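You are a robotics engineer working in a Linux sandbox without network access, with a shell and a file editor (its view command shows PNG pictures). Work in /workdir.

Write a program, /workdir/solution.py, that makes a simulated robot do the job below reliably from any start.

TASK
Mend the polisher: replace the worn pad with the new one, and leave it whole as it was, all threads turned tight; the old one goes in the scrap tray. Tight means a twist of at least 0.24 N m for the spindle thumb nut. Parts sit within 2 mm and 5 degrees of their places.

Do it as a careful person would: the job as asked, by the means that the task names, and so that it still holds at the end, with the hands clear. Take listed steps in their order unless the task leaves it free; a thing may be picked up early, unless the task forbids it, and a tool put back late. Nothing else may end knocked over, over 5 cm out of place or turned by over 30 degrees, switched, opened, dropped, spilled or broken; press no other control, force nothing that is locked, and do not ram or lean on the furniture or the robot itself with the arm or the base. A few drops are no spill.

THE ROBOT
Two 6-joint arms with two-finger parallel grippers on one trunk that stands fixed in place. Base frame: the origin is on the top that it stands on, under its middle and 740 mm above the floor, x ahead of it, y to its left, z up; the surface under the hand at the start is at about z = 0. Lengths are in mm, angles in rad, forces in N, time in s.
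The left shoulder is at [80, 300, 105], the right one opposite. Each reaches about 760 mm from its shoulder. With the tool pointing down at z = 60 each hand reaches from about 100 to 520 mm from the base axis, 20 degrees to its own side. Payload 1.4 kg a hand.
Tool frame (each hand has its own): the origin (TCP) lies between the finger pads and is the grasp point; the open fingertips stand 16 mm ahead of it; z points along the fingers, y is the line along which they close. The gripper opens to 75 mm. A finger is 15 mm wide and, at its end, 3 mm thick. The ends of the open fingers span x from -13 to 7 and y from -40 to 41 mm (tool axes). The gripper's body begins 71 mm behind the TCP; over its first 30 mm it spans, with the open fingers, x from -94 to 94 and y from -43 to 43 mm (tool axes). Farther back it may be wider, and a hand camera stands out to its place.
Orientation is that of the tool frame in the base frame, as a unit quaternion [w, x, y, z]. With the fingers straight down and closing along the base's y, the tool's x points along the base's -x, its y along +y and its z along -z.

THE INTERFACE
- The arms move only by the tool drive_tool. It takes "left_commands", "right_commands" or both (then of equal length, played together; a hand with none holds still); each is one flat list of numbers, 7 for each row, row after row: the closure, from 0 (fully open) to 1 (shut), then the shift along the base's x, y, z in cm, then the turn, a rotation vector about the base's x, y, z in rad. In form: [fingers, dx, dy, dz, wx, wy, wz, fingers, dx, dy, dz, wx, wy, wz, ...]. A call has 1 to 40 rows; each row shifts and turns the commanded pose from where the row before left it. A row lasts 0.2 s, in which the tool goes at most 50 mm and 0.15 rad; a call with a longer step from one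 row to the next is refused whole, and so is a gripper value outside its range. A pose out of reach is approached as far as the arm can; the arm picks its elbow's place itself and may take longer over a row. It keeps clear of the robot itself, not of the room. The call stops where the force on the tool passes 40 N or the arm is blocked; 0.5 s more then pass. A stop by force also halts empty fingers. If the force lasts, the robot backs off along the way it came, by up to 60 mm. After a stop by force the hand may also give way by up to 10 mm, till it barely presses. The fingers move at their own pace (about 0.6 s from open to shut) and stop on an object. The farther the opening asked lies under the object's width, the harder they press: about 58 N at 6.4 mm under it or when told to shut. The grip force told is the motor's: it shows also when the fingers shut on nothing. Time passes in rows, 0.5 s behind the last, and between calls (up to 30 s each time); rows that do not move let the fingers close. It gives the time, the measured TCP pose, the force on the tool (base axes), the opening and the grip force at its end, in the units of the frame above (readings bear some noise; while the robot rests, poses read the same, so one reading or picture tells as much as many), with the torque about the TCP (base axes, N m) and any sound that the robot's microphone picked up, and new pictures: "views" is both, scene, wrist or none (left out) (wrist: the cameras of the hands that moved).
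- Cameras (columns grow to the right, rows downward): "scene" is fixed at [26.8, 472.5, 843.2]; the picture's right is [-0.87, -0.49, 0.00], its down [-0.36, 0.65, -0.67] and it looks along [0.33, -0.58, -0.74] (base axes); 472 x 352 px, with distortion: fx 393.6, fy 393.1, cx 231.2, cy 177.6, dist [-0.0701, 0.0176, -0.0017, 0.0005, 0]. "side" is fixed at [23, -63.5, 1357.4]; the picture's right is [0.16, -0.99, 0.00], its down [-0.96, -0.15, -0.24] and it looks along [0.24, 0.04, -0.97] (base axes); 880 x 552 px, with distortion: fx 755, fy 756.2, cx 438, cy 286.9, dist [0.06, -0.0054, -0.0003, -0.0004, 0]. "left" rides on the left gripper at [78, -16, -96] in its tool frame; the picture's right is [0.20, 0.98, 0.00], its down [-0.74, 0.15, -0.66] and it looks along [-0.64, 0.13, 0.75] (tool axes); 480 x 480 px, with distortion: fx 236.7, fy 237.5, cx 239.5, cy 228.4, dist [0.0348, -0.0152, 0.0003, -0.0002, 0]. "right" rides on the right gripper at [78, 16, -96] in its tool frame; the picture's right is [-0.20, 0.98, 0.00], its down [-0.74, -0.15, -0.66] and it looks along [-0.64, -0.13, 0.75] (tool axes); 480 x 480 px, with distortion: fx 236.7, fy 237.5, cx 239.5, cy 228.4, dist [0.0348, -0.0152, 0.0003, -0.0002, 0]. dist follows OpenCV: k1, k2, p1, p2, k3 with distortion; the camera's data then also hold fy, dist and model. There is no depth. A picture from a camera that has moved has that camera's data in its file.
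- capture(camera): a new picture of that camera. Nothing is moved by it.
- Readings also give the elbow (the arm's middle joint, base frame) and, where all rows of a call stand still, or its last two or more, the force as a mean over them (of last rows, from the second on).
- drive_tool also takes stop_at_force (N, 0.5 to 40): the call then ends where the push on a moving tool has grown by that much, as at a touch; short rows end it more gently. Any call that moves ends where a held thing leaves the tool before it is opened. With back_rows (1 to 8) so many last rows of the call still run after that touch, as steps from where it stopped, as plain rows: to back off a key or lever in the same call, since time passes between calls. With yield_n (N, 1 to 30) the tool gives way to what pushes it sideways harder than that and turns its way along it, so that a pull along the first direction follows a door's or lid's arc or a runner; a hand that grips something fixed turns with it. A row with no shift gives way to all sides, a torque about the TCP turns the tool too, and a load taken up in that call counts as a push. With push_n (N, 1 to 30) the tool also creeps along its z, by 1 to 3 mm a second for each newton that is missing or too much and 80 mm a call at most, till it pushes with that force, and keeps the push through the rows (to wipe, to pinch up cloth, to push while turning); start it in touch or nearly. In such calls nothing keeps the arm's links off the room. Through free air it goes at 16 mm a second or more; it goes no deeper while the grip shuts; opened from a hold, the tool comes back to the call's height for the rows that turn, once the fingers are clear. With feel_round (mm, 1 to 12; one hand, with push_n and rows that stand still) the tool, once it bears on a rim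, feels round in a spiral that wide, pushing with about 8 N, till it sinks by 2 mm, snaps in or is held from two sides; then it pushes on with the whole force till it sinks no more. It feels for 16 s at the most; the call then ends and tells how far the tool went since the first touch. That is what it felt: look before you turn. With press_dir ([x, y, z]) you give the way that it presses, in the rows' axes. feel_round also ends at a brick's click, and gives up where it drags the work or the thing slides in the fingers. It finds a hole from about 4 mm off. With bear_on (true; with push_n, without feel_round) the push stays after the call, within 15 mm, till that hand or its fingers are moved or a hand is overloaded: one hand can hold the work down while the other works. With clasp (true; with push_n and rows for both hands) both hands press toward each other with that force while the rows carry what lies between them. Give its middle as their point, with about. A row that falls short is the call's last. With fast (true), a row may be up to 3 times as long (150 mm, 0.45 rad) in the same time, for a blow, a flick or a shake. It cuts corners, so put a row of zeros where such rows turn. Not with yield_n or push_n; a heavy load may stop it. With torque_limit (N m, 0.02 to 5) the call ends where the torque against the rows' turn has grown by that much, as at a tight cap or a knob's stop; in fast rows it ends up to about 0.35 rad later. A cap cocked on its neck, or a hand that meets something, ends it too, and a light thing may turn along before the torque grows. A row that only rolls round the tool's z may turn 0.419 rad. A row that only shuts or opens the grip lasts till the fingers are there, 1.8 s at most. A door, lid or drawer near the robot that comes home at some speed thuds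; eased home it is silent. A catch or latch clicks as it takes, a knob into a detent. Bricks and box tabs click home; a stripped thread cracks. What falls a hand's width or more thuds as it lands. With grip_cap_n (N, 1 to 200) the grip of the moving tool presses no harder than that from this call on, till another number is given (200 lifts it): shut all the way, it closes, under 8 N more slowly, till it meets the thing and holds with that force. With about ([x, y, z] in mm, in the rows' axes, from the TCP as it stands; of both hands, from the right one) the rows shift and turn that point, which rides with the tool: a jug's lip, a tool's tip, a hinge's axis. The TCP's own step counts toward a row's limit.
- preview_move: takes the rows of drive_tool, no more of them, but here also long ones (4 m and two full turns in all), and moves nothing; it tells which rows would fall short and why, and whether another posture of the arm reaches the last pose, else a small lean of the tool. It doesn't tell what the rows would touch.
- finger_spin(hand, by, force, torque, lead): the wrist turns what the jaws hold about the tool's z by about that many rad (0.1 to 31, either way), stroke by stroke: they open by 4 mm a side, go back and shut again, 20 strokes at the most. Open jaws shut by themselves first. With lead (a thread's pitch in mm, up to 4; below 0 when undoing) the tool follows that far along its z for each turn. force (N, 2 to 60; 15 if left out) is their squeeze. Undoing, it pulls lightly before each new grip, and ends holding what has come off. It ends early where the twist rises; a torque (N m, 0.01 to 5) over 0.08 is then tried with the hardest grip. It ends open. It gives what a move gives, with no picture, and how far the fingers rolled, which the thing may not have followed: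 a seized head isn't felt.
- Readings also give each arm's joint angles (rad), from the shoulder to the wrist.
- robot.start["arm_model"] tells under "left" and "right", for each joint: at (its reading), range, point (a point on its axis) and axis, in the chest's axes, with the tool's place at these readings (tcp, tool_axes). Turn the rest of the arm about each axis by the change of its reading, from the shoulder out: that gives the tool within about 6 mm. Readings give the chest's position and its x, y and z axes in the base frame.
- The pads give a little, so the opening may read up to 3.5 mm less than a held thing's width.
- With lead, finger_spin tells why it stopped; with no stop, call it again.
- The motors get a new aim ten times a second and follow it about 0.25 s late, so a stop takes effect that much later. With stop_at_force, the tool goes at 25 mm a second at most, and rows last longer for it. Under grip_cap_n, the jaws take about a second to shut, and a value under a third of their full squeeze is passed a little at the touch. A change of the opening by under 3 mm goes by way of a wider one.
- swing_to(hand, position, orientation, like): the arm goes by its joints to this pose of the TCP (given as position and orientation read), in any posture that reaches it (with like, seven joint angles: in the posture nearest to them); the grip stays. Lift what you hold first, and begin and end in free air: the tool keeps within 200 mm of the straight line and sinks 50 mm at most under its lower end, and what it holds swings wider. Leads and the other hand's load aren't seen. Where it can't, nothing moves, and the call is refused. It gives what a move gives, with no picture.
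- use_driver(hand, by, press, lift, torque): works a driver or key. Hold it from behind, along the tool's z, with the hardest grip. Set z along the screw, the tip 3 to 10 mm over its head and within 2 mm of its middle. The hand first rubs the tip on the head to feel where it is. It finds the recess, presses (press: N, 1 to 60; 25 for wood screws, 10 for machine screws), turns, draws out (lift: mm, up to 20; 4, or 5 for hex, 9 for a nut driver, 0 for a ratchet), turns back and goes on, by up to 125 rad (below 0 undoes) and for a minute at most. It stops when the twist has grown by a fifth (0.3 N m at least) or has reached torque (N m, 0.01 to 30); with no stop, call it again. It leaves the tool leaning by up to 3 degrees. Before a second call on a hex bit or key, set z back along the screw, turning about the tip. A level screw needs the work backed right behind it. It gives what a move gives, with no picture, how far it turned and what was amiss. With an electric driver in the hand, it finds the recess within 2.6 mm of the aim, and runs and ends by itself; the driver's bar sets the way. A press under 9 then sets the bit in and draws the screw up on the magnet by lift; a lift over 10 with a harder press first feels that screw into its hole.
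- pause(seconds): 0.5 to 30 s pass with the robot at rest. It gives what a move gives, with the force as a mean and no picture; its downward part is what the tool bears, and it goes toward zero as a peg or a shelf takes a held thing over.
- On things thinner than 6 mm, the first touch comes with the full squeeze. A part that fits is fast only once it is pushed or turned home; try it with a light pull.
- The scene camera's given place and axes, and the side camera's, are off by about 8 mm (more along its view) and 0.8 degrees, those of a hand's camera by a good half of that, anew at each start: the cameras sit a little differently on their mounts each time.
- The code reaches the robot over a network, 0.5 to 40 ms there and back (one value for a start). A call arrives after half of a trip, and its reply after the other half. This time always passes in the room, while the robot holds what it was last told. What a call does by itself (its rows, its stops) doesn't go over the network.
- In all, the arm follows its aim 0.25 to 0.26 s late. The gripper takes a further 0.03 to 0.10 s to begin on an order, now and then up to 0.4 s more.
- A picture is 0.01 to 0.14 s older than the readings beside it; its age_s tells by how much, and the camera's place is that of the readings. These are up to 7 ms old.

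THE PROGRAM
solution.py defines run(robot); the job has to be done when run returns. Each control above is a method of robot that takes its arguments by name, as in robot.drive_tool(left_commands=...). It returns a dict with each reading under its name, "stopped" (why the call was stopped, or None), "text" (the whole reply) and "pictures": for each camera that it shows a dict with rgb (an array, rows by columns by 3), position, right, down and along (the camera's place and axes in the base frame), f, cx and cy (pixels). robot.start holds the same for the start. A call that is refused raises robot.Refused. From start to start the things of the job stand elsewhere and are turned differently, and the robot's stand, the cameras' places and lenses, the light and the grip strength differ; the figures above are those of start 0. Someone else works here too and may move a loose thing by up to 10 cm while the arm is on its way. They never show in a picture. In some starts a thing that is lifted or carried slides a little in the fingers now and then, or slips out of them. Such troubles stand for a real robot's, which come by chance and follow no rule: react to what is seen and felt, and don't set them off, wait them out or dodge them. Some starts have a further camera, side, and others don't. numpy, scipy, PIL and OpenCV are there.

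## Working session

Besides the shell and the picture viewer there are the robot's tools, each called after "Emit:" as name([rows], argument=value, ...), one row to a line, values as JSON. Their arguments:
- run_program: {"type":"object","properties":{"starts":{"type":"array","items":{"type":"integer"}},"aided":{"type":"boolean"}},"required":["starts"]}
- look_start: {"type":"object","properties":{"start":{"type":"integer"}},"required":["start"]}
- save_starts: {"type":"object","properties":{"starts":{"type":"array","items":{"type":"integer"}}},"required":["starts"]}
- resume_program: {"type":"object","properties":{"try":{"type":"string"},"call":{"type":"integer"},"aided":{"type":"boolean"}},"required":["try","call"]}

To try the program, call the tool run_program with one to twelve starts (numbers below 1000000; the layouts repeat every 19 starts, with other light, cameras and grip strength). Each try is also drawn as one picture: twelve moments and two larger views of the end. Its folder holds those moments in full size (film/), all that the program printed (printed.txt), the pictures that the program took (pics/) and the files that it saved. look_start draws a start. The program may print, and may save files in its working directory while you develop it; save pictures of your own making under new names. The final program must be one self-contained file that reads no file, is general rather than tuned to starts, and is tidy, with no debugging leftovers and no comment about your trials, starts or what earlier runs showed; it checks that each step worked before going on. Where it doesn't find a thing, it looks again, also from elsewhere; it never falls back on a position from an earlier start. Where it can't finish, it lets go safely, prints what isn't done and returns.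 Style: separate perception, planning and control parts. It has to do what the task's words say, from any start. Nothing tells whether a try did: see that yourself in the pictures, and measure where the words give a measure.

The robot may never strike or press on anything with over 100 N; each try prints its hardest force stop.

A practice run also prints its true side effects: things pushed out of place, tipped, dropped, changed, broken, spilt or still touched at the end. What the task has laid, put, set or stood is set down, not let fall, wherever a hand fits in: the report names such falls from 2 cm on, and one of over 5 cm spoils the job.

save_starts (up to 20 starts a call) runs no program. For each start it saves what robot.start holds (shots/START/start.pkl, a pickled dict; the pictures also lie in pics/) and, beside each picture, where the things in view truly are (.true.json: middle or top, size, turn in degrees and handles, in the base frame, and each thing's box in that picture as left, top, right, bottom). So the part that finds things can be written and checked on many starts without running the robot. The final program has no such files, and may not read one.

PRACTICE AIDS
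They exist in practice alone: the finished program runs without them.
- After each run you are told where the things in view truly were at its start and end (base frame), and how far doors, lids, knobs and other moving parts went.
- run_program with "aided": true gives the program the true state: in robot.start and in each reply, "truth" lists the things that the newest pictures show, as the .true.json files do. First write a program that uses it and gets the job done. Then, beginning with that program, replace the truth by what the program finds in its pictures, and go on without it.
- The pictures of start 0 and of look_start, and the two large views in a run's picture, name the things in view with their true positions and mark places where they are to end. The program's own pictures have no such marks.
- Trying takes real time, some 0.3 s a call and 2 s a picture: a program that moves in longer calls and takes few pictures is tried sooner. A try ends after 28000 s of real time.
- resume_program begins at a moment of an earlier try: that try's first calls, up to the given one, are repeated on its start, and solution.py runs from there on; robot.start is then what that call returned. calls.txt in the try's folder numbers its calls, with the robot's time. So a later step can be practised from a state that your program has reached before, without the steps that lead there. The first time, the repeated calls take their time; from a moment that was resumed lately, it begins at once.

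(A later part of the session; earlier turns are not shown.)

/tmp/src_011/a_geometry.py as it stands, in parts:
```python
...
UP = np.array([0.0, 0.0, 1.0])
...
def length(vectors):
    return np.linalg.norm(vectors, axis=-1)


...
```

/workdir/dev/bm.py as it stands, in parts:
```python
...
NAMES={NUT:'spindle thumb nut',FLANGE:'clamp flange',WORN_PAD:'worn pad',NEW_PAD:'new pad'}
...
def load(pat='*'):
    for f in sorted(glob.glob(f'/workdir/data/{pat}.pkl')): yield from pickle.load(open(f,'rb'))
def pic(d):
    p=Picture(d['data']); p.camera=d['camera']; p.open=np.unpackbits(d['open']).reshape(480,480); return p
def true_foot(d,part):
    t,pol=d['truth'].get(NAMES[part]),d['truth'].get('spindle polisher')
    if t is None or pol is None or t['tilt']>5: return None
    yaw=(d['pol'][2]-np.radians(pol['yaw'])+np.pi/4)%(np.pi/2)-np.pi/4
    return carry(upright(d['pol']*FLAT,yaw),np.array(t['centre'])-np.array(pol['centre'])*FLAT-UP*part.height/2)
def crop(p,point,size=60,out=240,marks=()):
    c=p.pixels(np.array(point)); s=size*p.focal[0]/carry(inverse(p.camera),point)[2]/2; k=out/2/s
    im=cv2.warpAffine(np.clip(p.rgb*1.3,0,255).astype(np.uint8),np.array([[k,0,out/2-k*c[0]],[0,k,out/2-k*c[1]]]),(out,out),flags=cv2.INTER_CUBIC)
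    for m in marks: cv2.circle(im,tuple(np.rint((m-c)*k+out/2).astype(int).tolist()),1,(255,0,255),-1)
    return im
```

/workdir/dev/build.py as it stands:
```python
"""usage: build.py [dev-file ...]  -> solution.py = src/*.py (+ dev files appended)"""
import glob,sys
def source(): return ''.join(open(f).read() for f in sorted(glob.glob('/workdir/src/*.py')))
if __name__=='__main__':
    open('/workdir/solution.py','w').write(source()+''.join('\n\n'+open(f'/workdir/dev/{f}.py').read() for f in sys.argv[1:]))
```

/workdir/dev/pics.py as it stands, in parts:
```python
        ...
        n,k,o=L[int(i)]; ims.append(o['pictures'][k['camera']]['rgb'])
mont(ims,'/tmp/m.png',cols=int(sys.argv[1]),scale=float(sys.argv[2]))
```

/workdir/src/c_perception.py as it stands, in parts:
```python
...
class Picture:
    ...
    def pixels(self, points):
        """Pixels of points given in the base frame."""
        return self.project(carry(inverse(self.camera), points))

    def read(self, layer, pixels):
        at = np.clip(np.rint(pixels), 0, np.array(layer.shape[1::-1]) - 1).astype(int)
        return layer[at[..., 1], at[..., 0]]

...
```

```bash
cd /workdir; cat src/f_control.py src/e_planning.py
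```

```text
# =============================================================================
# Control
# =============================================================================

class Mishap(Exception):
    """A step went wrong in a way that a fresh look and another attempt may mend."""


class Astray(Mishap):
    """The polisher has to be found anew."""


class Unfinished(Exception):
    """The job can't be taken any further."""


class Arm:
    """Moves one hand by true poses: paths of joint angles become rows of commands."""

    RUN_UP = np.array([0.018, -0.02, -0.035, 0.035, 0.035, 0.035])
    GRIP_FORCE = 30

    def __init__(self, robot, planner, side):
        self.robot, self.planner, self.tracker, self.side = robot, planner, planner.tracker, side
        self.chain = self.tracker.chains[side]
        self.reading = robot.start
        self.closure = 0.0
        self.load = self.hold = self.aim = None

    @property
    def pose(self):
        return self.tracker.tool(self.side)

    @property
    def width(self):
        return self.reading[f"{self.side}_width"]

    @property
    def foot(self):
        """Where the foot of the held part is."""
        return (self.pose @ self.hold)[:3, 3]

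    @property
    def aimed(self):
        """The pose that the hand strives for: its own, unless it bears on something."""
        return self.pose if self.aim is None else self.aim

    @property
    def lowest(self):
        """Height of the load's foot, or else of the fingertips."""
        return self.foot[2] if self.load else carry(self.pose, FINGER[1:3])[:, 2].min()

    @property
    def twist(self):
        """The torque with which the hand turns clockwise, as seen from above."""
        return self.reading[f"{self.side}_moment"][2]

    def grips(self, part):
        return abs(self.width + 0.7 - 2 * part.radius) < 2.2

    def drive(self, steps, closure=None, **options):
        """Play rows of [shift, turn]; fail on a stop that wasn't asked for and on a lost load."""
        self.closure = self.closure if closure is None else closure
        rows = [[self.closure, *step[:3] / 10, *step[3:]] for step in np.array(steps, float)]
        for first in range(0, len(rows), 40):
            commands = {f"{self.side}_commands": [float(value) for value in np.ravel(rows[first:first + 40])]}
            try:
                self.reading = self.robot.drive_tool(**commands, **options)
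            except self.robot.Refused as refusal:
                self.aim = None
                raise Mishap(f"a move was refused: {refusal}") from refusal
            self.tracker.note(self.reading)
            if self.load and self.width < 2 * self.load.radius - 5:
                lost, self.load, self.aim = self.load, None, None
                raise Mishap(f"the {lost.name} slipped out of the fingers")
            if self.reading["stopped"]:
                self.aim = None
                if "torque" in self.reading["stopped"]:
                    return
                raise Mishap(f"the {self.side} arm was stopped: {self.reading['stopped']}")

    def rows(self, path, shift=42.0, turn=0.14):
        """Rows that follow a path of true joint angles, easing in and out, at most shift and turn a row."""
        if np.isnan(path).any():
            raise Mishap(f"the {self.side} arm doesn't reach that far")
        read = path - self.tracker.offsets(self.side)
        frames = self.chain.forward(read)[0]
        steps = np.array([step_between(a, b) for a, b in zip(frames, frames[1:])])
        covered = np.r_[0, np.cumsum(np.maximum(length(steps[:, :3]) / shift, length(steps[:, 3:]) / turn) + 1e-9)]
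        count = int(np.ceil(covered[-1] + 1.35))
        pace = np.minimum(1, np.minimum(0.6 + np.arange(count), 0.3 + 0.4 * np.arange(count)[::-1]))
        marks = np.r_[0, np.cumsum(pace)] / pace.sum() * covered[-1]
        frames = self.chain.forward(np.stack([np.interp(marks, covered, joint) for joint in read.T], 1))[0]
        return [step_between(a, b) for a, b in zip(frames, frames[1:])]

    def move(self, target, shift=42.0, bearing_on=False):
        """Go straight to a pose. A hand that bears on something keeps striving for it."""
        rows = self.rows(self.planner.line(self.side, self.aimed, target), shift)
        self.aim = target if bearing_on else None
        self.drive(rows)

    def settle(self, target, tolerance=0.6, tries=3):
        """Come to a pose from above, each joint from its usual side, so that friction and play repeat themselves."""
        for _ in range(tries):
            first, last = self.planner.joints(self.side, [self.aimed, target])
            self.aim = None
            over = last + self.RUN_UP
            self.drive(self.rows(np.linspace(first, over, 5)) + self.rows(np.linspace(over, last, 3), 9.0))
            if self.miss(target) < tolerance:
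                return

    def miss(self, target):
        step = step_between(self.pose, target)
        return length(step * [1, 1, 0.6, 40, 40, 15])

    def rise(self):
        """Go straight up till the fingertips and the load clear everything on the table."""
        if self.lowest < CARRY_HEIGHT - 4:
            self.move(pose(self.aimed[:3, 3] * FLAT + UP * (self.pose[2, 3] + CARRY_HEIGHT - self.lowest), self.aimed[:3, :3]))

    def swing(self, target):
        """Go from one raised pose to another."""
        near = finger_points(self.width)
        if self.load:
            near = np.vstack([near, carry(self.hold, part_points(self.load))])
        first, last = self.planner.joints(self.side, [self.aimed, target])
        self.aim = None
        self.drive(self.rows(self.planner.swing(self.side, first, last, near)))

    def press_down(self, depth):
        """Aim lower by depth; how much of it the hand was kept from going."""
        target = raised(self.aimed, -depth)
        self.move(target, 6.0, bearing_on=True)
        return self.pose[2, 3] - target[2, 3]

    def touch_down(self, height):
        """Lower the hand till it bears on something at about the given height."""
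        depth = self.lowest - height + 4
        while self.press_down(depth) < 2.8 and self.lowest > height - 10:
            depth = 3

    def pull(self):
        """Pull up lightly; whether the hand came up. If it didn't, the pull is taken back."""
        before, level = self.pose, self.aimed
        self.move(raised(level, self.pose[2, 3] - level[2, 3] + 13), bearing_on=True)
        if self.pose[2, 3] - before[2, 3] > 5:
            return True
        self.move(level, bearing_on=True)
        return False

    def turn(self, path, pace, **options):
        """Follow a path of joint angles with at most pace (rad) a row, and keep striving for its end."""
        rows = self.rows(np.vstack([self.planner.joints(self.side, [self.aimed]), path]), turn=pace)
        self.aim = self.chain.forward(path[-1])[0]
        self.drive(rows, fast=pace > 0.15, **options)

    def open(self, width=FULL_OPENING):
        self.load = None
        if abs(self.width - width) > 2:
            self.drive([np.zeros(6)], 1 - width / FULL_OPENING)

    def shut_on(self, part, force=GRIP_FORCE, tries=1):
        """Grip the part. If the fingers meet the wider thing under it, they try again a little higher."""
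        for left in reversed(range(tries)):
            self.drive([np.zeros(6)], 1.0, grip_cap_n=force)
            if self.grips(part):
                return True
            too_wide = self.width > 2 * part.radius
            self.open(opening_for(part))
            if not (left and too_wide):
                break
            self.settle(raised(self.pose, 2.5), tries=1)
        return False

    def picture(self):
        """A picture from the hand's camera, placed by the tracker, with the gripper masked."""
        picture = Picture(self.robot.capture(camera=self.side)["pictures"][self.side])
        mount = self.tracker.mounts[self.side]
        picture.open = picture.without([carry(inverse(mount), cover) for cover in gripper_covers(self.width)])
        picture.camera = self.pose @ mount
        return picture


class Hands:
    """Both arms. One works at a time while the other is drawn back."""

    def __init__(self, robot, planner):
        self.planner = planner
        self.arms = {side: Arm(robot, planner, side) for side in SIDES}
        self.working = self.arms[SIDES[0]]

    def use(self, side):
        if self.working.side != side:
            self.withdraw()
        self.working = self.arms[side]
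        return self.working

    def withdraw(self):
        self.working.rise()
        self.working.swing(self.planner.rest(self.working.side))

    def hover(self, hold, foot, yaw):
        self.working.rise()
        self.working.swing(tool_for(hold, at_height(foot, CARRY_HEIGHT), yaw))


# =============================================================================
# Planning
# =============================================================================

Solid = namedtuple("Solid", "frame half radius top hollow")
Pick = namedtuple("Pick", "cost side hold yaw")
Stroke = namedtuple("Stroke", "cost side hold yaws")

SIDES = ("right", "left")
TILTS = (0.0, 0.1, 0.2, 0.32, 0.45, 0.6)
CARRY_HEIGHT, LOOK_HEIGHT = 127.0, 160.0
CRAMPED = 10.0  # the cost of a posture with next to no room
BENCH_MIDDLE = np.array([260.0, 0.0, 0.0])
SHELF_TOP, LEAFLET_LEAN = 170.0, 0.73

HAND_POINTS = np.vstack([
    grid(np.linspace(-100, 6, 8), np.linspace(-68, 68, 10), [-58]),
    grid([-100, -47, 6], [-68, 0, 68], [-80]),
    circle(8) * 33 + [-44, 0, -115],
    grid([20, 45], [-12, 12], [-95]),
    grid([68, 87, 106], [-32, -11, 11, 32], [-88, -126]),
])
WRIST_POINTS = np.vstack([circle(8)[:, [2, 0, 1]] * 33 + [x, 0, -165] for x in (-135, -90)])


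def finger_points(width):
    corners = np.vstack([FINGER[[1, 3, 4, 5]], (-20, 4, 0), (-41, 6, -25), (-60, 12, -45), (5.5, 14, -26)])
    return np.vstack([(corners + [0, width / 2, 0]) * [1, side, 1] for side in (-1, 1)])


def opening_for(part):
    return min(FULL_OPENING, 2 * part.radius + 22)


def hold_for(tilt, rise):
    """A part's pose in the tool's frame, with the fingers pointing outward by tilt and ending rise above its foot."""
    axes = rotation([0, -tilt, 0]) @ np.diag([-1.0, 1.0, -1.0])
    corner = (FINGER[2, 0] - FINGERTIP[0]) * np.sin(tilt)
    return inverse(pose(UP * (rise + corner) - axes @ FINGERTIP, axes))


def tool_for(hold, foot, yaw):
    return upright(foot, yaw) @ inverse(hold)


def at_height(foot, height):
    return foot * FLAT + UP * height


class Room:
    """What the hands keep clear of. The shelf may begin right behind the farthest thing of the job."""

    def __init__(self, bases):
        self.solids, self.depths = {}, {}
        self.put("trunk foot", (0, 0, 0), radius=58, top=85)
        self.put("trunk", (0, 0, 0), radius=32, top=1000)
        for side, base in bases.items():
            self.put(f"{side} shoulder", base, radius=55, top=300)

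    def put(self, name, position, yaw=0.0, half=(0, 0), radius=0, top=0, hollow=False):
        self.solids[name] = Solid(inverse(upright(position * FLAT, yaw)), np.array(half), radius, top, hollow)

    def note_depth(self, name, depth):
        self.depths[name] = depth

    @property
    def shelf(self):
        return max([330.0, *self.depths.values()])

    def distances(self, points, without=()):
        """How far each point is from the nearest obstacle."""
        nearest = self.shelf + LEAFLET_LEAN * np.maximum(points[..., 2] - SHELF_TOP, 0) - points[..., 0]
        for name, solid in self.solids.items():
            if name not in without:
                excess = np.abs(carry(solid.frame, points)[..., :2]) - solid.half
                aside = length(np.maximum(excess, 0)) + np.minimum(excess.max(-1), 0) - solid.radius
                aside, above = np.abs(aside) if solid.hollow else aside, points[..., 2] - solid.top
                gap = np.hypot(np.maximum(aside, 0), np.maximum(above, 0)) + np.minimum(np.maximum(aside, above), 0)
                nearest = np.minimum(nearest, gap)
        return nearest


class Planner:
    """Chooses hands, postures and paths that keep within the joints' ranges and clear of the room."""

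    def __init__(self, tracker):
        self.tracker = tracker
        self.room = Room({side: chain.base for side, chain in tracker.chains.items()})

    def joints(self, side, frames):
        return self.tracker.chains[side].backward(np.array(frames))

    def slack(self, side, angles):
        """How far the joints are from their nearest stop; the elbow also keeps away from being straight."""
        low, high = self.tracker.chains[side].limits.T
        read = angles - self.tracker.offsets(side)
        return np.nan_to_num(np.minimum(read - low - [0, 0, 0.25, 0, 0, 0], high - read), nan=-1).min(-1)

    def clearance(self, side, angles, near_points, without=()):
        """Least distance from the room of the hand, the wrist and the given points (fingers, load) of the tool."""
        chain = self.tracker.chains[side]
        tools, wrists = (chain.forward(np.nan_to_num(angles) * [1, 1, 1, 1, 1, roll])[0] for roll in (1, 0))
        hand, wrist, near = (points @ frames[..., :3, :3].swapaxes(-1, -2) + frames[..., None, :3, 3] for frames, points
                             in ((tools, HAND_POINTS), (wrists, WRIST_POINTS), (tools, near_points)))
        body = np.concatenate([hand, wrist], -2)
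        return np.minimum(np.minimum(self.room.distances(body), body[..., 2]).min(-1),
                          self.room.distances(near, without).min(-1))

    def costs(self, side, hold, foot, yaws, width, without=()):
        """For each yaw, the cost of moving straight up and down over a foot; infinite where it can't be done."""
        top = max(CARRY_HEIGHT, foot[2])
        heights = np.linspace(foot[2], top, 2 + int((top - foot[2]) / 30))
        angles = self.joints(side, [tool_for(hold, at_height(foot, z), yaw) for yaw in yaws for z in heights])
        angles = angles.reshape(len(yaws), len(heights), 6)
        slack = self.slack(side, angles).min(1)
        costs = np.full(len(yaws), np.inf)
        able = slack > 0.02
        if able.any():
            gap, slack = self.clearance(side, angles[able], finger_points(width), without).min(1), slack[able]
            costs[able] = (3 * np.maximum(1 - gap / 25, 0) ** 2 + np.maximum(1 - slack / 0.2, 0) ** 2
                           + 0.15 * np.abs(angles[able, 0, 5]) + CRAMPED * ((gap < 5) | (slack < 0.05)) + np.where(gap < 1, np.inf, 0))
        return costs

    def yaws(self, side, foot, pitch):
        return bearing(foot - self.tracker.chains[side].base) + around(2.05, pitch)

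    def best_yaw(self, side, hold, foot, width, without=()):
        yaws = self.yaws(side, foot, 0.2)
        costs = self.costs(side, hold, foot, yaws, width, without)
        return costs.min(), yaws[costs.argmin()]

    def best_goal(self, side, hold, part, goals):
        """Cost, foot and yaw for the best of the goals; earlier ones are preferred."""
        best = (np.inf, None, None)
        for rank, goal in enumerate(goals):
            if 0.1 * rank < best[0] - 0.2:
                cost, yaw = self.best_yaw(side, hold, goal, 2 * part.radius + 10, self.touched(part, goal))
                best = min(best, (cost + 0.1 * rank, goal, yaw), key=lambda option: option[0])
        return best

    def touched(self, part, foot):
        """The solids that the fingers are meant to come close to when they hold the part there."""
        on_spindle = length((foot - self.tracker.polisher()[:3, 3])[:2]) < 10
        return (part.name, "stack" if on_spindle else "board")

    def pick(self, part, source, goals, limit=np.inf):
        """The best hand, hold and yaw for taking a part from its place to one of the goals, or None."""
        best = Pick(limit, None, None, None)
        for tilt in TILTS if goals else ():
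            for side in SIDES:
                hold, cost = hold_for(tilt, part.grip), 3.5 * tilt
                if cost < best.cost:
                    pick_cost, yaw = self.best_yaw(side, hold, source, opening_for(part), self.touched(part, source))
                    if cost + pick_cost < best.cost:
                        cost += pick_cost + self.best_goal(side, hold, part, goals)[0]
                        best = Pick(cost, side, hold, yaw) if cost < best.cost else best
        return best if best.side else None

    def stroke(self):
        """The hand, hold and range of yaw with which the nut is turned best, or None."""
        foot = at_height(self.tracker.polisher()[:3, 3], NUT.seat)
        options = []
        for side in SIDES:
            yaws = self.yaws(side, foot, 0.1)
            for tilt in TILTS:
                hold = hold_for(tilt, NUT.grip)
                able = self.costs(side, hold, foot, yaws, opening_for(NUT), ("stack",)) < 1.8
                bounds = np.flatnonzero(np.diff(np.r_[0, able, 0])).reshape(-1, 2)
                options += [Stroke(3 * tilt + 6 / (yaws[end - 1] - yaws[first]), side, hold, yaws[first:end])
                            for first, end in bounds if end - first > 5]
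        return min(options, key=lambda option: option.cost, default=None)

    def rest(self, side):
        """The tool's pose when the arm is drawn back out of the way."""
        base = self.tracker.chains[side].base
        return tool_for(hold_for(0.5, 0), base + (175, np.sign(base[1]) * 25, LOOK_HEIGHT), np.sign(base[1]) * 0.14)

    def viewpoint(self, side, spot, turn=0.0):
        """A pose high above the things from which the hand's camera sees the spot, or None."""
        base = self.tracker.chains[side].base
        away = (spot - base) * FLAT
        for short in (0, 40, 80, 120, 160, 200):
            for tilt in (0.3, 0.45):
                foot, hold = at_height(spot - short * unit(away), LOOK_HEIGHT), hold_for(tilt, 0)
                yaw = bearing(away) + turn
                if self.costs(side, hold, foot, [yaw], FULL_OPENING)[0] < 0.6:
                    return tool_for(hold, foot, yaw)
        return None

    def line(self, side, first, last):
        """Joint angles along a straight line of the tool."""
        step = step_between(first, last)
        return self.joints(side, [nudge(first, step * share) for share in np.linspace(0, 1, 3 + int(length(step) / 12))])

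    def swing(self, side, first, last, near_points):
        """Joint angles from one raised posture to another, drawn in on the way as far as the room asks."""
        middle = (first + last) / 2
        tucked = np.r_[middle[0], self.joints(side, [self.rest(side)])[0, 1:5], middle[5]]
        share = np.linspace(0, 1, 25)[:, None]
        paths = [first + share * (last - first) + 4 * share * (1 - share) * pull * (tucked - middle)
                 for pull in (0, 0.15, 0.3, 0.5, 0.75, 1)]
        gaps = self.clearance(side, np.array(paths), near_points)
        wanted = min(14, gaps[0, 0] - 1, gaps[0, -1] - 1)
        return paths[np.minimum(gaps.min(1), wanted).argmax()]

    def free_spots(self, part, pictures, middle):
        """Places on bare table, the roomy ones near the given middle first."""
        spots = grid(np.arange(60, self.room.shelf - 45, 15.0), np.arange(-450, 451, 15.0), [0.0])
        spots = spots[np.min([length(spots - chain.base) for chain in self.tracker.chains.values()], 0) > 160]
        spots = spots[self.room.distances(spots) > part.radius + 18]
        spots = spots[np.any([looks_bare(picture, spots, part.radius + 14) for picture in pictures], 0)]
        crowding = np.maximum(part.radius + 55 - self.room.distances(spots), 0)
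        chosen = []
        for spot in spots[np.argsort(length(spots - middle * FLAT) + 2 * crowding)]:
            if len(chosen) < 20 and all(length(spot - other) > 35 for other in chosen):
                chosen.append(spot)
        return chosen
```

```bash
cd /workdir; cat src/a_geometry.py src/d_tracker.py; cat dev/bm.py dev/b1.py dev/ds.py dev/ed.py dev/rp.py dev/spy.py
```

```text
"""Replace the worn pad of a spindle polisher.

Perception fits outline models to the pictures, planning picks hands and hand
postures, control moves the arms, and the job strings the checked steps together.
Lengths are in mm, angles in rad; a pose is a 4 x 4 matrix.
"""
import itertools
from collections import namedtuple
from contextlib import suppress
from functools import cached_property, partial

import cv2
import numpy as np
from scipy.ndimage import gaussian_filter1d
from scipy.spatial.transform import Rotation

# =============================================================================
# Geometry
# =============================================================================

UP = np.array([0.0, 0.0, 1.0])
FLAT = np.array([1.0, 1.0, 0.0])


def rotation(vector):
    return cv2.Rodrigues(np.array(vector, float))[0]


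def rotation_vector(matrix):
    return Rotation.from_matrix(matrix).as_rotvec()


def pose(position=(0, 0, 0), axes=np.eye(3)):
    result = np.eye(4)
    result[:3, :3], result[:3, 3] = axes, position
    return result


def upright(position, yaw=0.0):
    return pose(position, rotation(UP * yaw))


def inverse(frame):
    return pose(-frame[:3, 3] @ frame[:3, :3], frame[:3, :3].T)


def raised(frame, height):
    return pose(frame[:3, 3] + UP * height, frame[:3, :3])


def carry(frame, points):
    return np.asarray(points, float) @ frame[:3, :3].T + frame[:3, 3]


def nudge(frame, step):
    """Shift a pose by step[:3] and turn it about its own origin by step[3:]."""
    return pose(frame[:3, 3] + step[:3], rotation(step[3:]) @ frame[:3, :3])


def step_between(first, second):
    return np.r_[second[:3, 3] - first[:3, 3], rotation_vector(second[:3, :3] @ first[:3, :3].T)]


def length(vectors):
    return np.linalg.norm(vectors, axis=-1)


def unit(vectors):
    return vectors / np.maximum(length(vectors), 1e-9)[..., None]


def bearing(vector):
    return np.arctan2(vector[1], vector[0])


def spread(*sigmas):
    return np.diag(np.square(np.array(sigmas, float)))


def circle(count):
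    angle = np.arange(count) * 2 * np.pi / count
    return np.c_[np.cos(angle), np.sin(angle), np.zeros(count)]


def grid(*axes):
    return np.stack(np.meshgrid(*axes, indexing="ij"), -1).reshape(-1, len(axes))


def around(reach, pitch):
    """Evenly spaced offsets from -reach to reach, zero among them."""
    return np.arange(-(reach // pitch), reach // pitch + 1) * pitch


class Chain:
    """Kinematics of one arm, for single sets of joint angles or whole batches."""

    def __init__(self, start, side):
        model = {key: np.array(value, float) for key, value in start["arm_model"][side].items()}
        chest = pose(start["chest position"], np.transpose(start["chest axes"]))
        self.live = length(model["axis"]) > 0.5
        self.home, self.limits = model["at"][self.live], model["range"][self.live]
        self.points = carry(chest, model["point"][self.live])
        self.axes = unit(model["axis"][self.live] @ chest[:3, :3].T)
        self.tool = chest @ pose(model["tcp"], Rotation.from_matrix(model["tool_axes"].T).as_matrix())
        self.base = self.points[0] * FLAT

    def forward(self, angles):
        """The tool's pose and its Jacobian."""
        frame = np.broadcast_to(np.eye(4), angles.shape[:-1] + (4, 4))
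        origins, axes = [], []
        for point, axis, angle in zip(self.points, self.axes, np.moveaxis(angles - self.home, -1, 0)):
            origins.append(frame[..., :3, :3] @ point + frame[..., :3, 3])
            axes.append(frame[..., :3, :3] @ axis)
            twist = np.zeros((4, 4))
            twist[:3, :3] = np.cross(np.eye(3), axis)
            twist[:3, 3] = -twist[:3, :3] @ point
            frame = frame @ (np.eye(4) + np.multiply.outer(np.sin(angle), twist)
                             + np.multiply.outer(1 - np.cos(angle), twist @ twist))
        frame = frame @ self.tool
        origins, axes = np.stack(origins, -2), np.stack(axes, -2)
        return frame, np.concatenate([np.cross(axes, frame[..., None, :3, 3] - origins), axes], -1).swapaxes(-1, -2)

    def backward(self, frames):
        """Joint angles for a batch of poses, whatever the limits; NaN where the arm is too short."""
        angles = np.tile(self.home, (len(frames), 1))
        angles[:, 0] += self.axes[0, 2] * (bearing((frames[:, :3, 3] - self.base).T) - bearing(self.points[3] - self.base))
        roll = self.forward(angles)[0][:, :3, :3].swapaxes(1, 2) @ frames[:, :3, :3]
        angles[:, 5] += self.axes[5] @ self.tool[:3, 2] * bearing(roll[:, :2, 0].T)
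        weights = np.array([1, 1, 1, 200, 200, 200.0])
        for _ in range(25):
            reached, jacobian = self.forward(angles)
            error = np.c_[frames[:, :3, 3] - reached[:, :3, 3],
                          rotation_vector(frames[:, :3, :3] @ reached[:, :3, :3].swapaxes(1, 2))] * weights
            if length(error).max() < 0.01:
                break
            jacobian = jacobian * weights[:, None]
            transposed = jacobian.swapaxes(1, 2)
            change = (transposed @ np.linalg.solve(jacobian @ transposed + 25 * np.eye(6), error[..., None]))[..., 0]
            angles = angles + change / np.maximum(1, np.abs(change).max(1, keepdims=True) / 0.4)
        return np.where(length(error)[:, None] < 0.5, angles, np.nan)


class Tracker:
    """Kalman filter for the polisher's place and for how far the joints truly are from their readings.

    The state holds x, y and yaw of the polisher, then for each arm six lasting and six passing joint offsets.
    """

    LASTING = np.radians([1.2, 1.2, 1.2, 3.0, 3.0, 3.0])
    PASSING = np.radians([0.15, 0.12, 0.12, 0.2, 0.2, 0.2])
    SLOTS = {"left": np.arange(3, 15), "right": np.arange(15, 27)}

    def __init__(self, start):
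        self.chains = {side: Chain(start, side) for side in self.SLOTS}
        self.state = np.zeros(27)
        self.covariance = spread(0, 0, 0, *np.tile(np.r_[self.LASTING, self.PASSING], 2))
        self.angles, self.read, self.mounts = {}, {}, {}
        self.note(start)
        for side in self.SLOTS:
            self.mounts[side] = inverse(self.read[side]) @ Picture(start["pictures"][side]).camera

    def note(self, reading):
        """Take in new readings; what was known of the passing offsets fades as an arm moves."""
        for side, slots in self.SLOTS.items():
            angles = np.array(reading[f"{side}_joint angles"])[self.chains[side].live]
            travel = length(angles - self.angles.get(side, angles))
            kept, fade = np.exp(-travel / 0.4), np.ones(27)
            fade[slots[6:]] = kept
            self.state *= fade
            self.covariance *= np.outer(fade, fade)
            self.covariance[slots, slots] += self.PASSING[np.arange(12) % 6] ** 2 * np.repeat([0.3 * travel, 1 - kept ** 2], 6)
            turn = Rotation.from_quat(np.roll(reading[f"{side}_orientation"], -1))
            self.angles[side], self.read[side] = angles, pose(reading[f"{side}_position"], turn.as_matrix())

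    def guess_polisher(self, place):
        self.state[:3] = place
        self.covariance[:3], self.covariance[:, :3] = 0, 0
        self.covariance[:3, :3] = spread(40, 40, 0.2)

    def offsets(self, side, change=0):
        """True less read joint angles."""
        return (self.state + change)[self.SLOTS[side]].reshape(2, 6).sum(0)

    def polisher(self, change=0):
        place = (self.state + change)[:3]
        return upright(place * FLAT, place[2])

    def tool(self, side, change=0):
        """The true pose of a tool."""
        angles = self.angles[side]
        read, true = self.chains[side].forward(np.array([angles, angles + self.offsets(side, change)]))[0]
        return true @ inverse(read) @ self.read[side]

    def observe(self, picture, side, covers):
        """Refine the state by a hand camera's picture of the housing; covers are in the polisher's frame."""
        tool, jacobian = self.chains[side].forward(self.angles[side] + self.offsets(side))
        slope = np.zeros((6, 27))
        slope[:, self.SLOTS[side]] = np.tile(jacobian, 2)
        slope[0, 0] = slope[1, 1] = -1
        slope[:, 2] = -np.r_[np.cross(UP, tool[:3, 3] - self.polisher()[:3, 3]), UP]
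        prior = slope @ self.covariance @ slope.T + spread(0.15, 0.15, 0.15, 0.001, 0.001, 0.001)
        gain = self.covariance @ slope.T @ np.linalg.inv(prior)

        def place(step):
            return inverse(self.tool(side, gain @ step) @ self.mounts[side]) @ self.polisher(gain @ step)

        def outline(frame):
            return picture.visible(housing_outline(eye_of(frame)), frame, [carry(frame, cover) for cover in covers])

        def starts():
            if np.trace(prior[:3, :3]) < 10 ** 2:
                yield np.zeros(6), (9, 6, 4, 3, 2, 2)
            for _, seen in sorted(find_blocks(picture, HOUSING), key=lambda found: length((found[1] - self.state[:3])[:2])):
                apart = seen - self.state[:3]
                apart[2] = (apart[2] + np.pi / 4) % (np.pi / 2) - np.pi / 4
                yield slope[:, :3] @ apart, (14, 12, 9, 6, 4, 3, 2, 2)

        for start, reaches in starts():
            fit = fit_outline(picture, outline, place, prior, start, reaches)
            if fit.share > 0.75 and fit.step @ np.linalg.solve(prior, fit.step) < 150:
                posterior = np.linalg.inv(np.linalg.inv(prior) + fit.information / 2)
                self.state = self.state + gain @ fit.step
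                self.covariance = self.covariance - gain @ (prior - posterior) @ gain.T
                picture.camera = self.tool(side) @ self.mounts[side]
                return True
        return False
"""helpers for the picture data set"""
import sys,pickle,glob; sys.path.insert(0,'/workdir/dev')
import build; exec(build.source())
from mont import mont
np.set_printoptions(precision=1,suppress=True,linewidth=200)
NAMES={NUT:'spindle thumb nut',FLANGE:'clamp flange',WORN_PAD:'worn pad',NEW_PAD:'new pad'}
BY={p.name:p for p in NAMES}
def load(pat='*'):
    for f in sorted(glob.glob(f'/workdir/data/{pat}.pkl')): yield from pickle.load(open(f,'rb'))
def pic(d):
    p=Picture(d['data']); p.camera=d['camera']; p.open=np.unpackbits(d['open']).reshape(480,480); return p
def true_foot(d,part):
    t,pol=d['truth'].get(NAMES[part]),d['truth'].get('spindle polisher')
    if t is None or pol is None or t['tilt']>5: return None
    yaw=(d['pol'][2]-np.radians(pol['yaw'])+np.pi/4)%(np.pi/2)-np.pi/4
    return carry(upright(d['pol']*FLAT,yaw),np.array(t['centre'])-np.array(pol['centre'])*FLAT-UP*part.height/2)
def crop(p,point,size=60,out=240,marks=()):
    c=p.pixels(np.array(point)); s=size*p.focal[0]/carry(inverse(p.camera),point)[2]/2; k=out/2/s
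    im=cv2.warpAffine(np.clip(p.rgb*1.3,0,255).astype(np.uint8),np.array([[k,0,out/2-k*c[0]],[0,k,out/2-k*c[1]]]),(out,out),flags=cv2.INTER_CUBIC)
    for m in marks: cv2.circle(im,tuple(np.rint((m-c)*k+out/2).astype(int).tolist()),1,(255,0,255),-1)
    return im
import sys; sys.path.insert(0,'/workdir/dev')
from bm import *
parts=[p for p in NAMES if p.name.split()[0] in sys.argv[1].split(',')]
for d in load(sys.argv[2] if len(sys.argv)>2 else '*'):
    p=pic(d)
    for part in parts:
        f=true_foot(d,part)
        feet=grid(np.arange(30,d['shelf']+30,2.5),np.arange(-400,400,2.5),[0]); 
        if f is not None and f[2]<20: feet[length((feet-f)*FLAT)<30,2]=f[2].clip(0)
        feet=feet[p.read(p.open,p.pixels(feet+UP*part.height))>0]
        sc=part_scores(p,part,feet)
        near=length((feet-f)*FLAT)<8 if f is not None and f[2]<20 else np.zeros(len(feet),bool)
        far=length((feet-f)*FLAT)>30 if f is not None and f[2]<20 else ~near
        o=''
        def fit(m):
            k=np.flatnonzero(m)[sc[m].argmax()]; fr,sh=fit_part(p,part,pose(feet[k]),spread(5,5,1.5,.015,.015,.001),(5,3,2,2)); return sc[k],sh,fr[:3,3]
        aimed=near.any() and length((f-d['pose'][:3,3])*FLAT)<40 and d['load'] is None
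        if aimed: s,sh,x=fit(near); o+=f' TRUE {s:.2f} sh {sh:.2f} err {x-f} h{d["pose"][2,3]:.0f}'
        s,sh,x=fit(far)
        if s>0.33: o+=f' false {s:.2f} sh {sh:.2f} at {x[:2].round()} '+','.join(q.name for q in NAMES if true_foot(d,q) is not None and length((true_foot(d,q)-x)*FLAT)<20)
        if o: print(d['run'][4:],d['i'],part.name[:5],o)
"""ds.py run ... -> data/<run>.pkl : every Scout.look picture with tracked camera pose and truth"""
import sys,os,pickle; sys.path.insert(0,'/workdir/dev')
from rp import *
os.makedirs('/workdir/data',exist_ok=True)
for run in sys.argv[1:]:
    out=[]
    def hook(G,job,fake):
        f=G['Scout'].look
        def look(s,*a,**k):
            p=f(s,*a,**k); arm=s.hands.working; n,kw,o=fake.L[fake.i]
            out.append(dict(run=run,i=fake.i,caller=sys._getframe(1).f_code.co_name,side=arm.side,camera=p.camera.copy(),open=np.packbits(p.open),data=o['pictures'][arm.side],
                truth={t['name']:t for t in o.get('truth',[])},pol=s.tracker.state[:3].copy(),load=arm.load and arm.load.name,pose=arm.pose,hold=arm.hold,
                stack={k.name:v for k,v in s.bench.stack.items()},lying={k.name:v for k,v in s.bench.lying.items()},tray=s.bench.tray,board=s.bench.board,shelf=s.bench.room.shelf))
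            return p
        G['Scout'].look=look
    replay(run,10**6,old=True,hook=hook)
    pickle.dump(out,open(f'/workdir/data/{run}.pkl','wb')); print(run,len(out))
def sub(f,a,b,n=1):
    f='/workdir/src/'+{'a':'a_geometry.py','b':'b_models.py','c':'c_perception.py','d':'d_tracker.py','e':'e_planning.py','f':'f_control.py','g':'g_job.py'}[f]
    s=open(f).read(); assert s.count(a)>=1,(f,a); open(f,'w').write(s.replace(a,b) if n==0 else s.replace(a,b,n))
"""offline replay: G,job=replay(run,n) -> program globals and Job after n logged calls (old=True: the run's own solution.py)"""
import sys,pickle; sys.path.insert(0,'/workdir/dev')
import build, numpy as np
np.set_printoptions(precision=2,suppress=True,linewidth=200)
class Stop(BaseException): pass
class Fake:
    Refused=RuntimeError
    def __init__(s,L,n): s.L,s.i,s.n,s.start=L,0,n,L[0][2]
    def __getattr__(s,name):
        def call(**k):
            s.i+=1
            if s.i>s.n or s.i>=len(s.L): raise Stop
            if s.L[s.i][0]!=name: print('diverged at',s.i); raise Stop
            return s.L[s.i][2]
        return call
def log(run): return pickle.load(open(f'/workdir/runs/{run}/log.pkl','rb'))
def replay(run,n,old=False,hook=None):
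    src=open(f'/workdir/runs/{run}/solution.py').read().split('# ---- dev only')[0] if old else build.source()
    G={'__name__':'sol'}; exec(compile(src,'sol','exec'),G)
    fake=Fake(log(run),n); job=G['Job'](fake)
    if hook: hook(G,job,fake)
    try: job.mend()
    except Stop: pass
    except G['Unfinished'] as e: print('unfinished',e)
    return G,job
# ---- dev only: logging, replay of an earlier try's calls
import pickle as _pk, traceback as _tb, functools as _ft, time as _time, os as _os
np.set_printoptions(precision=1, suppress=True, linewidth=200)
_LOG=[]; _TXT=[]; REPLAY=globals().get('REPLAY')
def say(*a): _TXT.append(' '.join(str(x) for x in a))
class Spy:
    def __init__(s,robot):
        s.r=robot; s.Refused=getattr(robot,'Refused',RuntimeError); s.start=robot.start; s.old=[]; s.truth={}; s.t=0
        if REPLAY:
            L=_pk.load(open(f'/workdir/runs/{REPLAY[0]}/log.pkl','rb')); s.start=L[0][2]; s.old=L[1:REPLAY[1]+1]
        _LOG.append(('start',{},s.start))
    def __getattr__(s,name):
        def call(**k):
            if s.old:
                n,_,o=s.old.pop(0); assert n==name,(len(_LOG),n,name)
            else: o=getattr(s.r,name)(**k)
            _LOG.append((name,k,o)); s.t=o.get('time_s',s.t)
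            for t in o.get('truth',[]): s.truth[t['name']]=t
            if name=='drive_tool':
                h='left' if 'left_commands' in k else 'right'; R=np.reshape(k[h+'_commands'],(-1,7))
                say(f"      #{len(_LOG)-1} t={s.t} {h[0]} n={len(R)} c={R[0,0]:.2f} d={R[:,1:4].sum(0)*10} w={R[:,6].sum():.2f} p={o[h+'_position']} F={o[h+'_ft_force']} Mz={o[h+'_moment'][2]} W={o[h+'_width']}",o['stopped'] or '',*[l for l in o['text'].split('\n') if not l.startswith(('left','right','chest','time','stopped'))],*[f"nut {t['centre'][2]}/{t['yaw']}" for t in o.get('truth',[]) if t['name']=='spindle thumb nut' and abs(R[:,6].sum())>0.03])
            else: say(f"      #{len(_LOG)-1} {name} {k}",[(t['name'][-5:],t['centre'],t['tilt']) for t in o.get('truth',[]) if t['name'] in('spindle thumb nut','clamp flange','worn pad','new pad')] or '')
            return o
        return call
def _short(v):
    if isinstance(v,Part) or isinstance(v,Block): return v.name
    if isinstance(v,Arm): return v.side
    if isinstance(v,Pick): return f"<{v.side} c{v.cost:.1f} tilt{np.arccos(min(1,-v.hold[2,2])):.2f} {v.yaw:.1f}>"
    if isinstance(v,Stroke): return f"<{v.side} tilt{np.arccos(min(1,-v.hold[2,2])):.2f} {v.yaws[0]:.1f}..{v.yaws[-1]:.1f}>"
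    if isinstance(v,np.ndarray): return str(v) if v.size<=6 else (str(v[:3,3]) if v.shape==(4,4) else '')
    if isinstance(v,(float,np.floating)): return f'{v:.2f}'
    if isinstance(v,(int,str,bool,np.bool_)) or v is None: return str(v)
    return ''
def _wrap(cls,name,pre=False,extra=None):
    if not hasattr(cls,name): return
    f=getattr(cls,name)
    @_ft.wraps(f)
    def g(s,*a,**k):
        if pre: say(f'== {name}',*map(_short,a))
        st=extra(s,a,None) if extra else None
        try: r=f(s,*a,**k)
        except (Mishap,Unfinished) as e:
            if not getattr(e,'said',0): say('!!',name,repr(e)); e.said=1
            raise
        if not pre: say(f'   {name}',*map(_short,a),'->',_short(r),extra(s,a,st) if extra else '')
        return r
    setattr(cls,name,g)
_D=[1,1,1,57.3,57.3,57.3]
_fo=fit_outline
def fit_outline(*a):
    fit_outline.last=_fo(*a); return fit_outline.last
def _obs(s,a,st):
    now=inverse(s.polisher())@s.tool(a[1])
    return now if st is None else f'share {fit_outline.last.share:.2f} moved {step_between(st,now)*_D} pol {s.state[:2]}'
def _load(s,a,st):
    arm=s.hands.working
    return arm.hold if st is None else f'share {fit_outline.last.share:.2f} moved {step_between(st,arm.hold)*_D} foot-axis {arm.foot-s.bench.on_axis(0)}'
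_wrap(Tracker,'observe',extra=_obs); _wrap(Scout,'check_load',extra=_load)
_wrap(Arm,'settle',extra=lambda s,a,st:0 if st is None else f'miss {step_between(s.pose,a[0])*_D}')
_wrap(Arm,'press_down',extra=lambda s,a,st:0 if st is None else f'low {s.lowest:.1f}')
_wrap(Arm,'pull'); _wrap(Arm,'shut_on',extra=lambda s,a,st:0 if st is None else f'low {s.lowest:.1f}')
for _n in('pick','stroke'): _wrap(Planner,_n)
_wrap(Scout,'spot',extra=lambda s,a,st:0 if st is None else f'share {fit_outline.last.share:.2f}')
_wrap(Scout,'on_spindle',extra=lambda s,a,st:0 if st is None else f'share {fit_outline.last.share:.2f} z {s.bench.stack.get(a[0],0):.1f}')
_wrap(Bench,'note_tray')
for _c,_ns in((Scout,'survey locate_polisher find'),(Carrier,'pick set_down put_on_spindle'),(Turner,'unscrew screw_on tighten'),(Job,'recover clear_hands'),(Hands,'withdraw')):
    for _n in _ns.split(): _wrap(_c,_n,pre=True)
_ji=Job.__init__
def _init(s,robot): _ji(s,robot); Job.it=s
Job.__init__=_init
_run=run
def run(robot):
    spy=Spy(robot); t0=_time.process_time()
    try:
        _run(spy)
        if 'experiment' in globals(): experiment(Job.it,spy)
    except Exception: say(_tb.format_exc()); print(_tb.format_exc()[-700:])
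    finally:
        _pk.dump(_LOG,open('log.pkl','wb')); open('trace.txt','w').write('\n'.join(_TXT)+'\n')
        print('cpu',round(_time.process_time()-t0))
```

```bash
cd /workdir; cat dev/mont.py; cat > dev/b3.py <<'E'
import sys; sys.path.insert(0,'/workdir/dev')
from bm import *
part=[p for p in NAMES if p.name.split()[0]==sys.argv[1]][0]
ims=[];seen=set()
for d in load(sys.argv[2] if len(sys.argv)>2 else '*'):
    f=true_foot(d,part)
    if f is None or f[2]>20 or d['load'] is not None: continue
    p=pic(d)
    if not p.read(p.open,p.pixels(f+UP*part.height)): continue
    dist=length(f-p.camera[:3,3])
    key=(d['run'],int(dist/40))
    if key in seen or dist>330: continue
    seen.add(key)
    im=crop(p,f+UP*5,70,200); cv2.putText(im,f"{d['run'][9:]} {d['i']} {dist:.0f}",(2,12),0,0.4,(255,255,0),1); ims.append(im)
print(len(ims))
while len(ims)%6: ims.append(np.zeros_like(ims[0]))
cv2.imwrite('/tmp/m.png',np.vstack([np.hstack(ims[i:i+6]) for i in range(0,len(ims),6)])[...,::-1])
E
python dev/b3.py clamp
```

```text
import sys
from PIL import Image, ImageDraw
def mont(files,out,cols=4,crop=None,scale=1,labels=True):
    ims=[]
    for f in files:
        im=Image.open(f).convert('RGB') if isinstance(f,str) else Image.fromarray(f)
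        if crop: im=im.crop(crop)
        if scale!=1: im=im.resize((int(im.width*scale),int(im.height*scale)),Image.BICUBIC)
        if labels and isinstance(f,str): ImageDraw.Draw(im).text((2,2),'/'.join(f.split('/')[-3::2]),fill=(255,0,255))
        ims.append(im)
    w=max(i.width for i in ims);h=max(i.height for i in ims)
    W=Image.new('RGB',(min(cols,len(ims))*w,-(-len(ims)//cols)*h))
    for j,im in enumerate(ims): W.paste(im,((j%cols)*w,(j//cols)*h))
    W.save(out)
20
```

View /tmp/m.png

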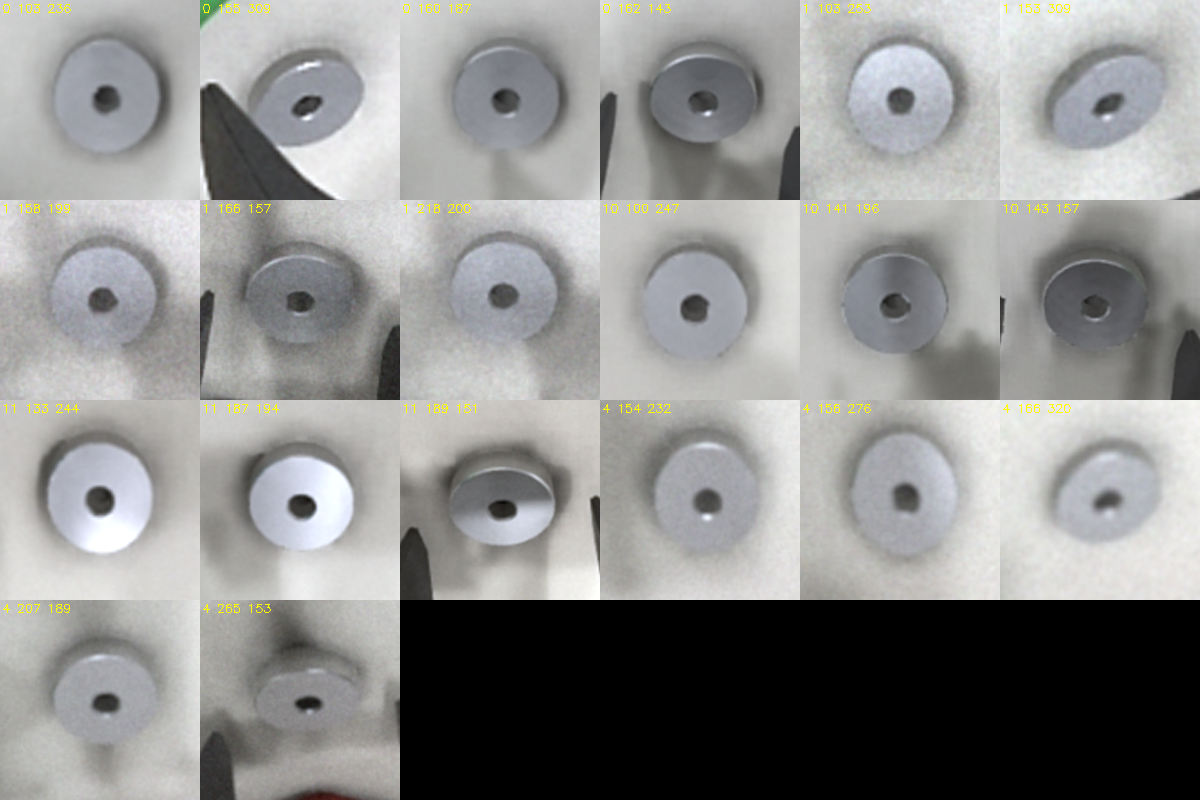

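```bash
cd /workdir; python dev/b3.py thumb; cp /tmp/m.png /tmp/m1.png; python dev/b3.py worn; python -c "
import cv2,numpy as np
a,b=cv2.imread('/tmp/m1.png'),cv2.imread('/tmp/m.png'); cv2.imwrite('/tmp/m.png',cv2.resize(np.vstack([a,b]),None,fx=.8,fy=.8,interpolation=cv2.INTER_AREA))"
```

```text
19
10
```

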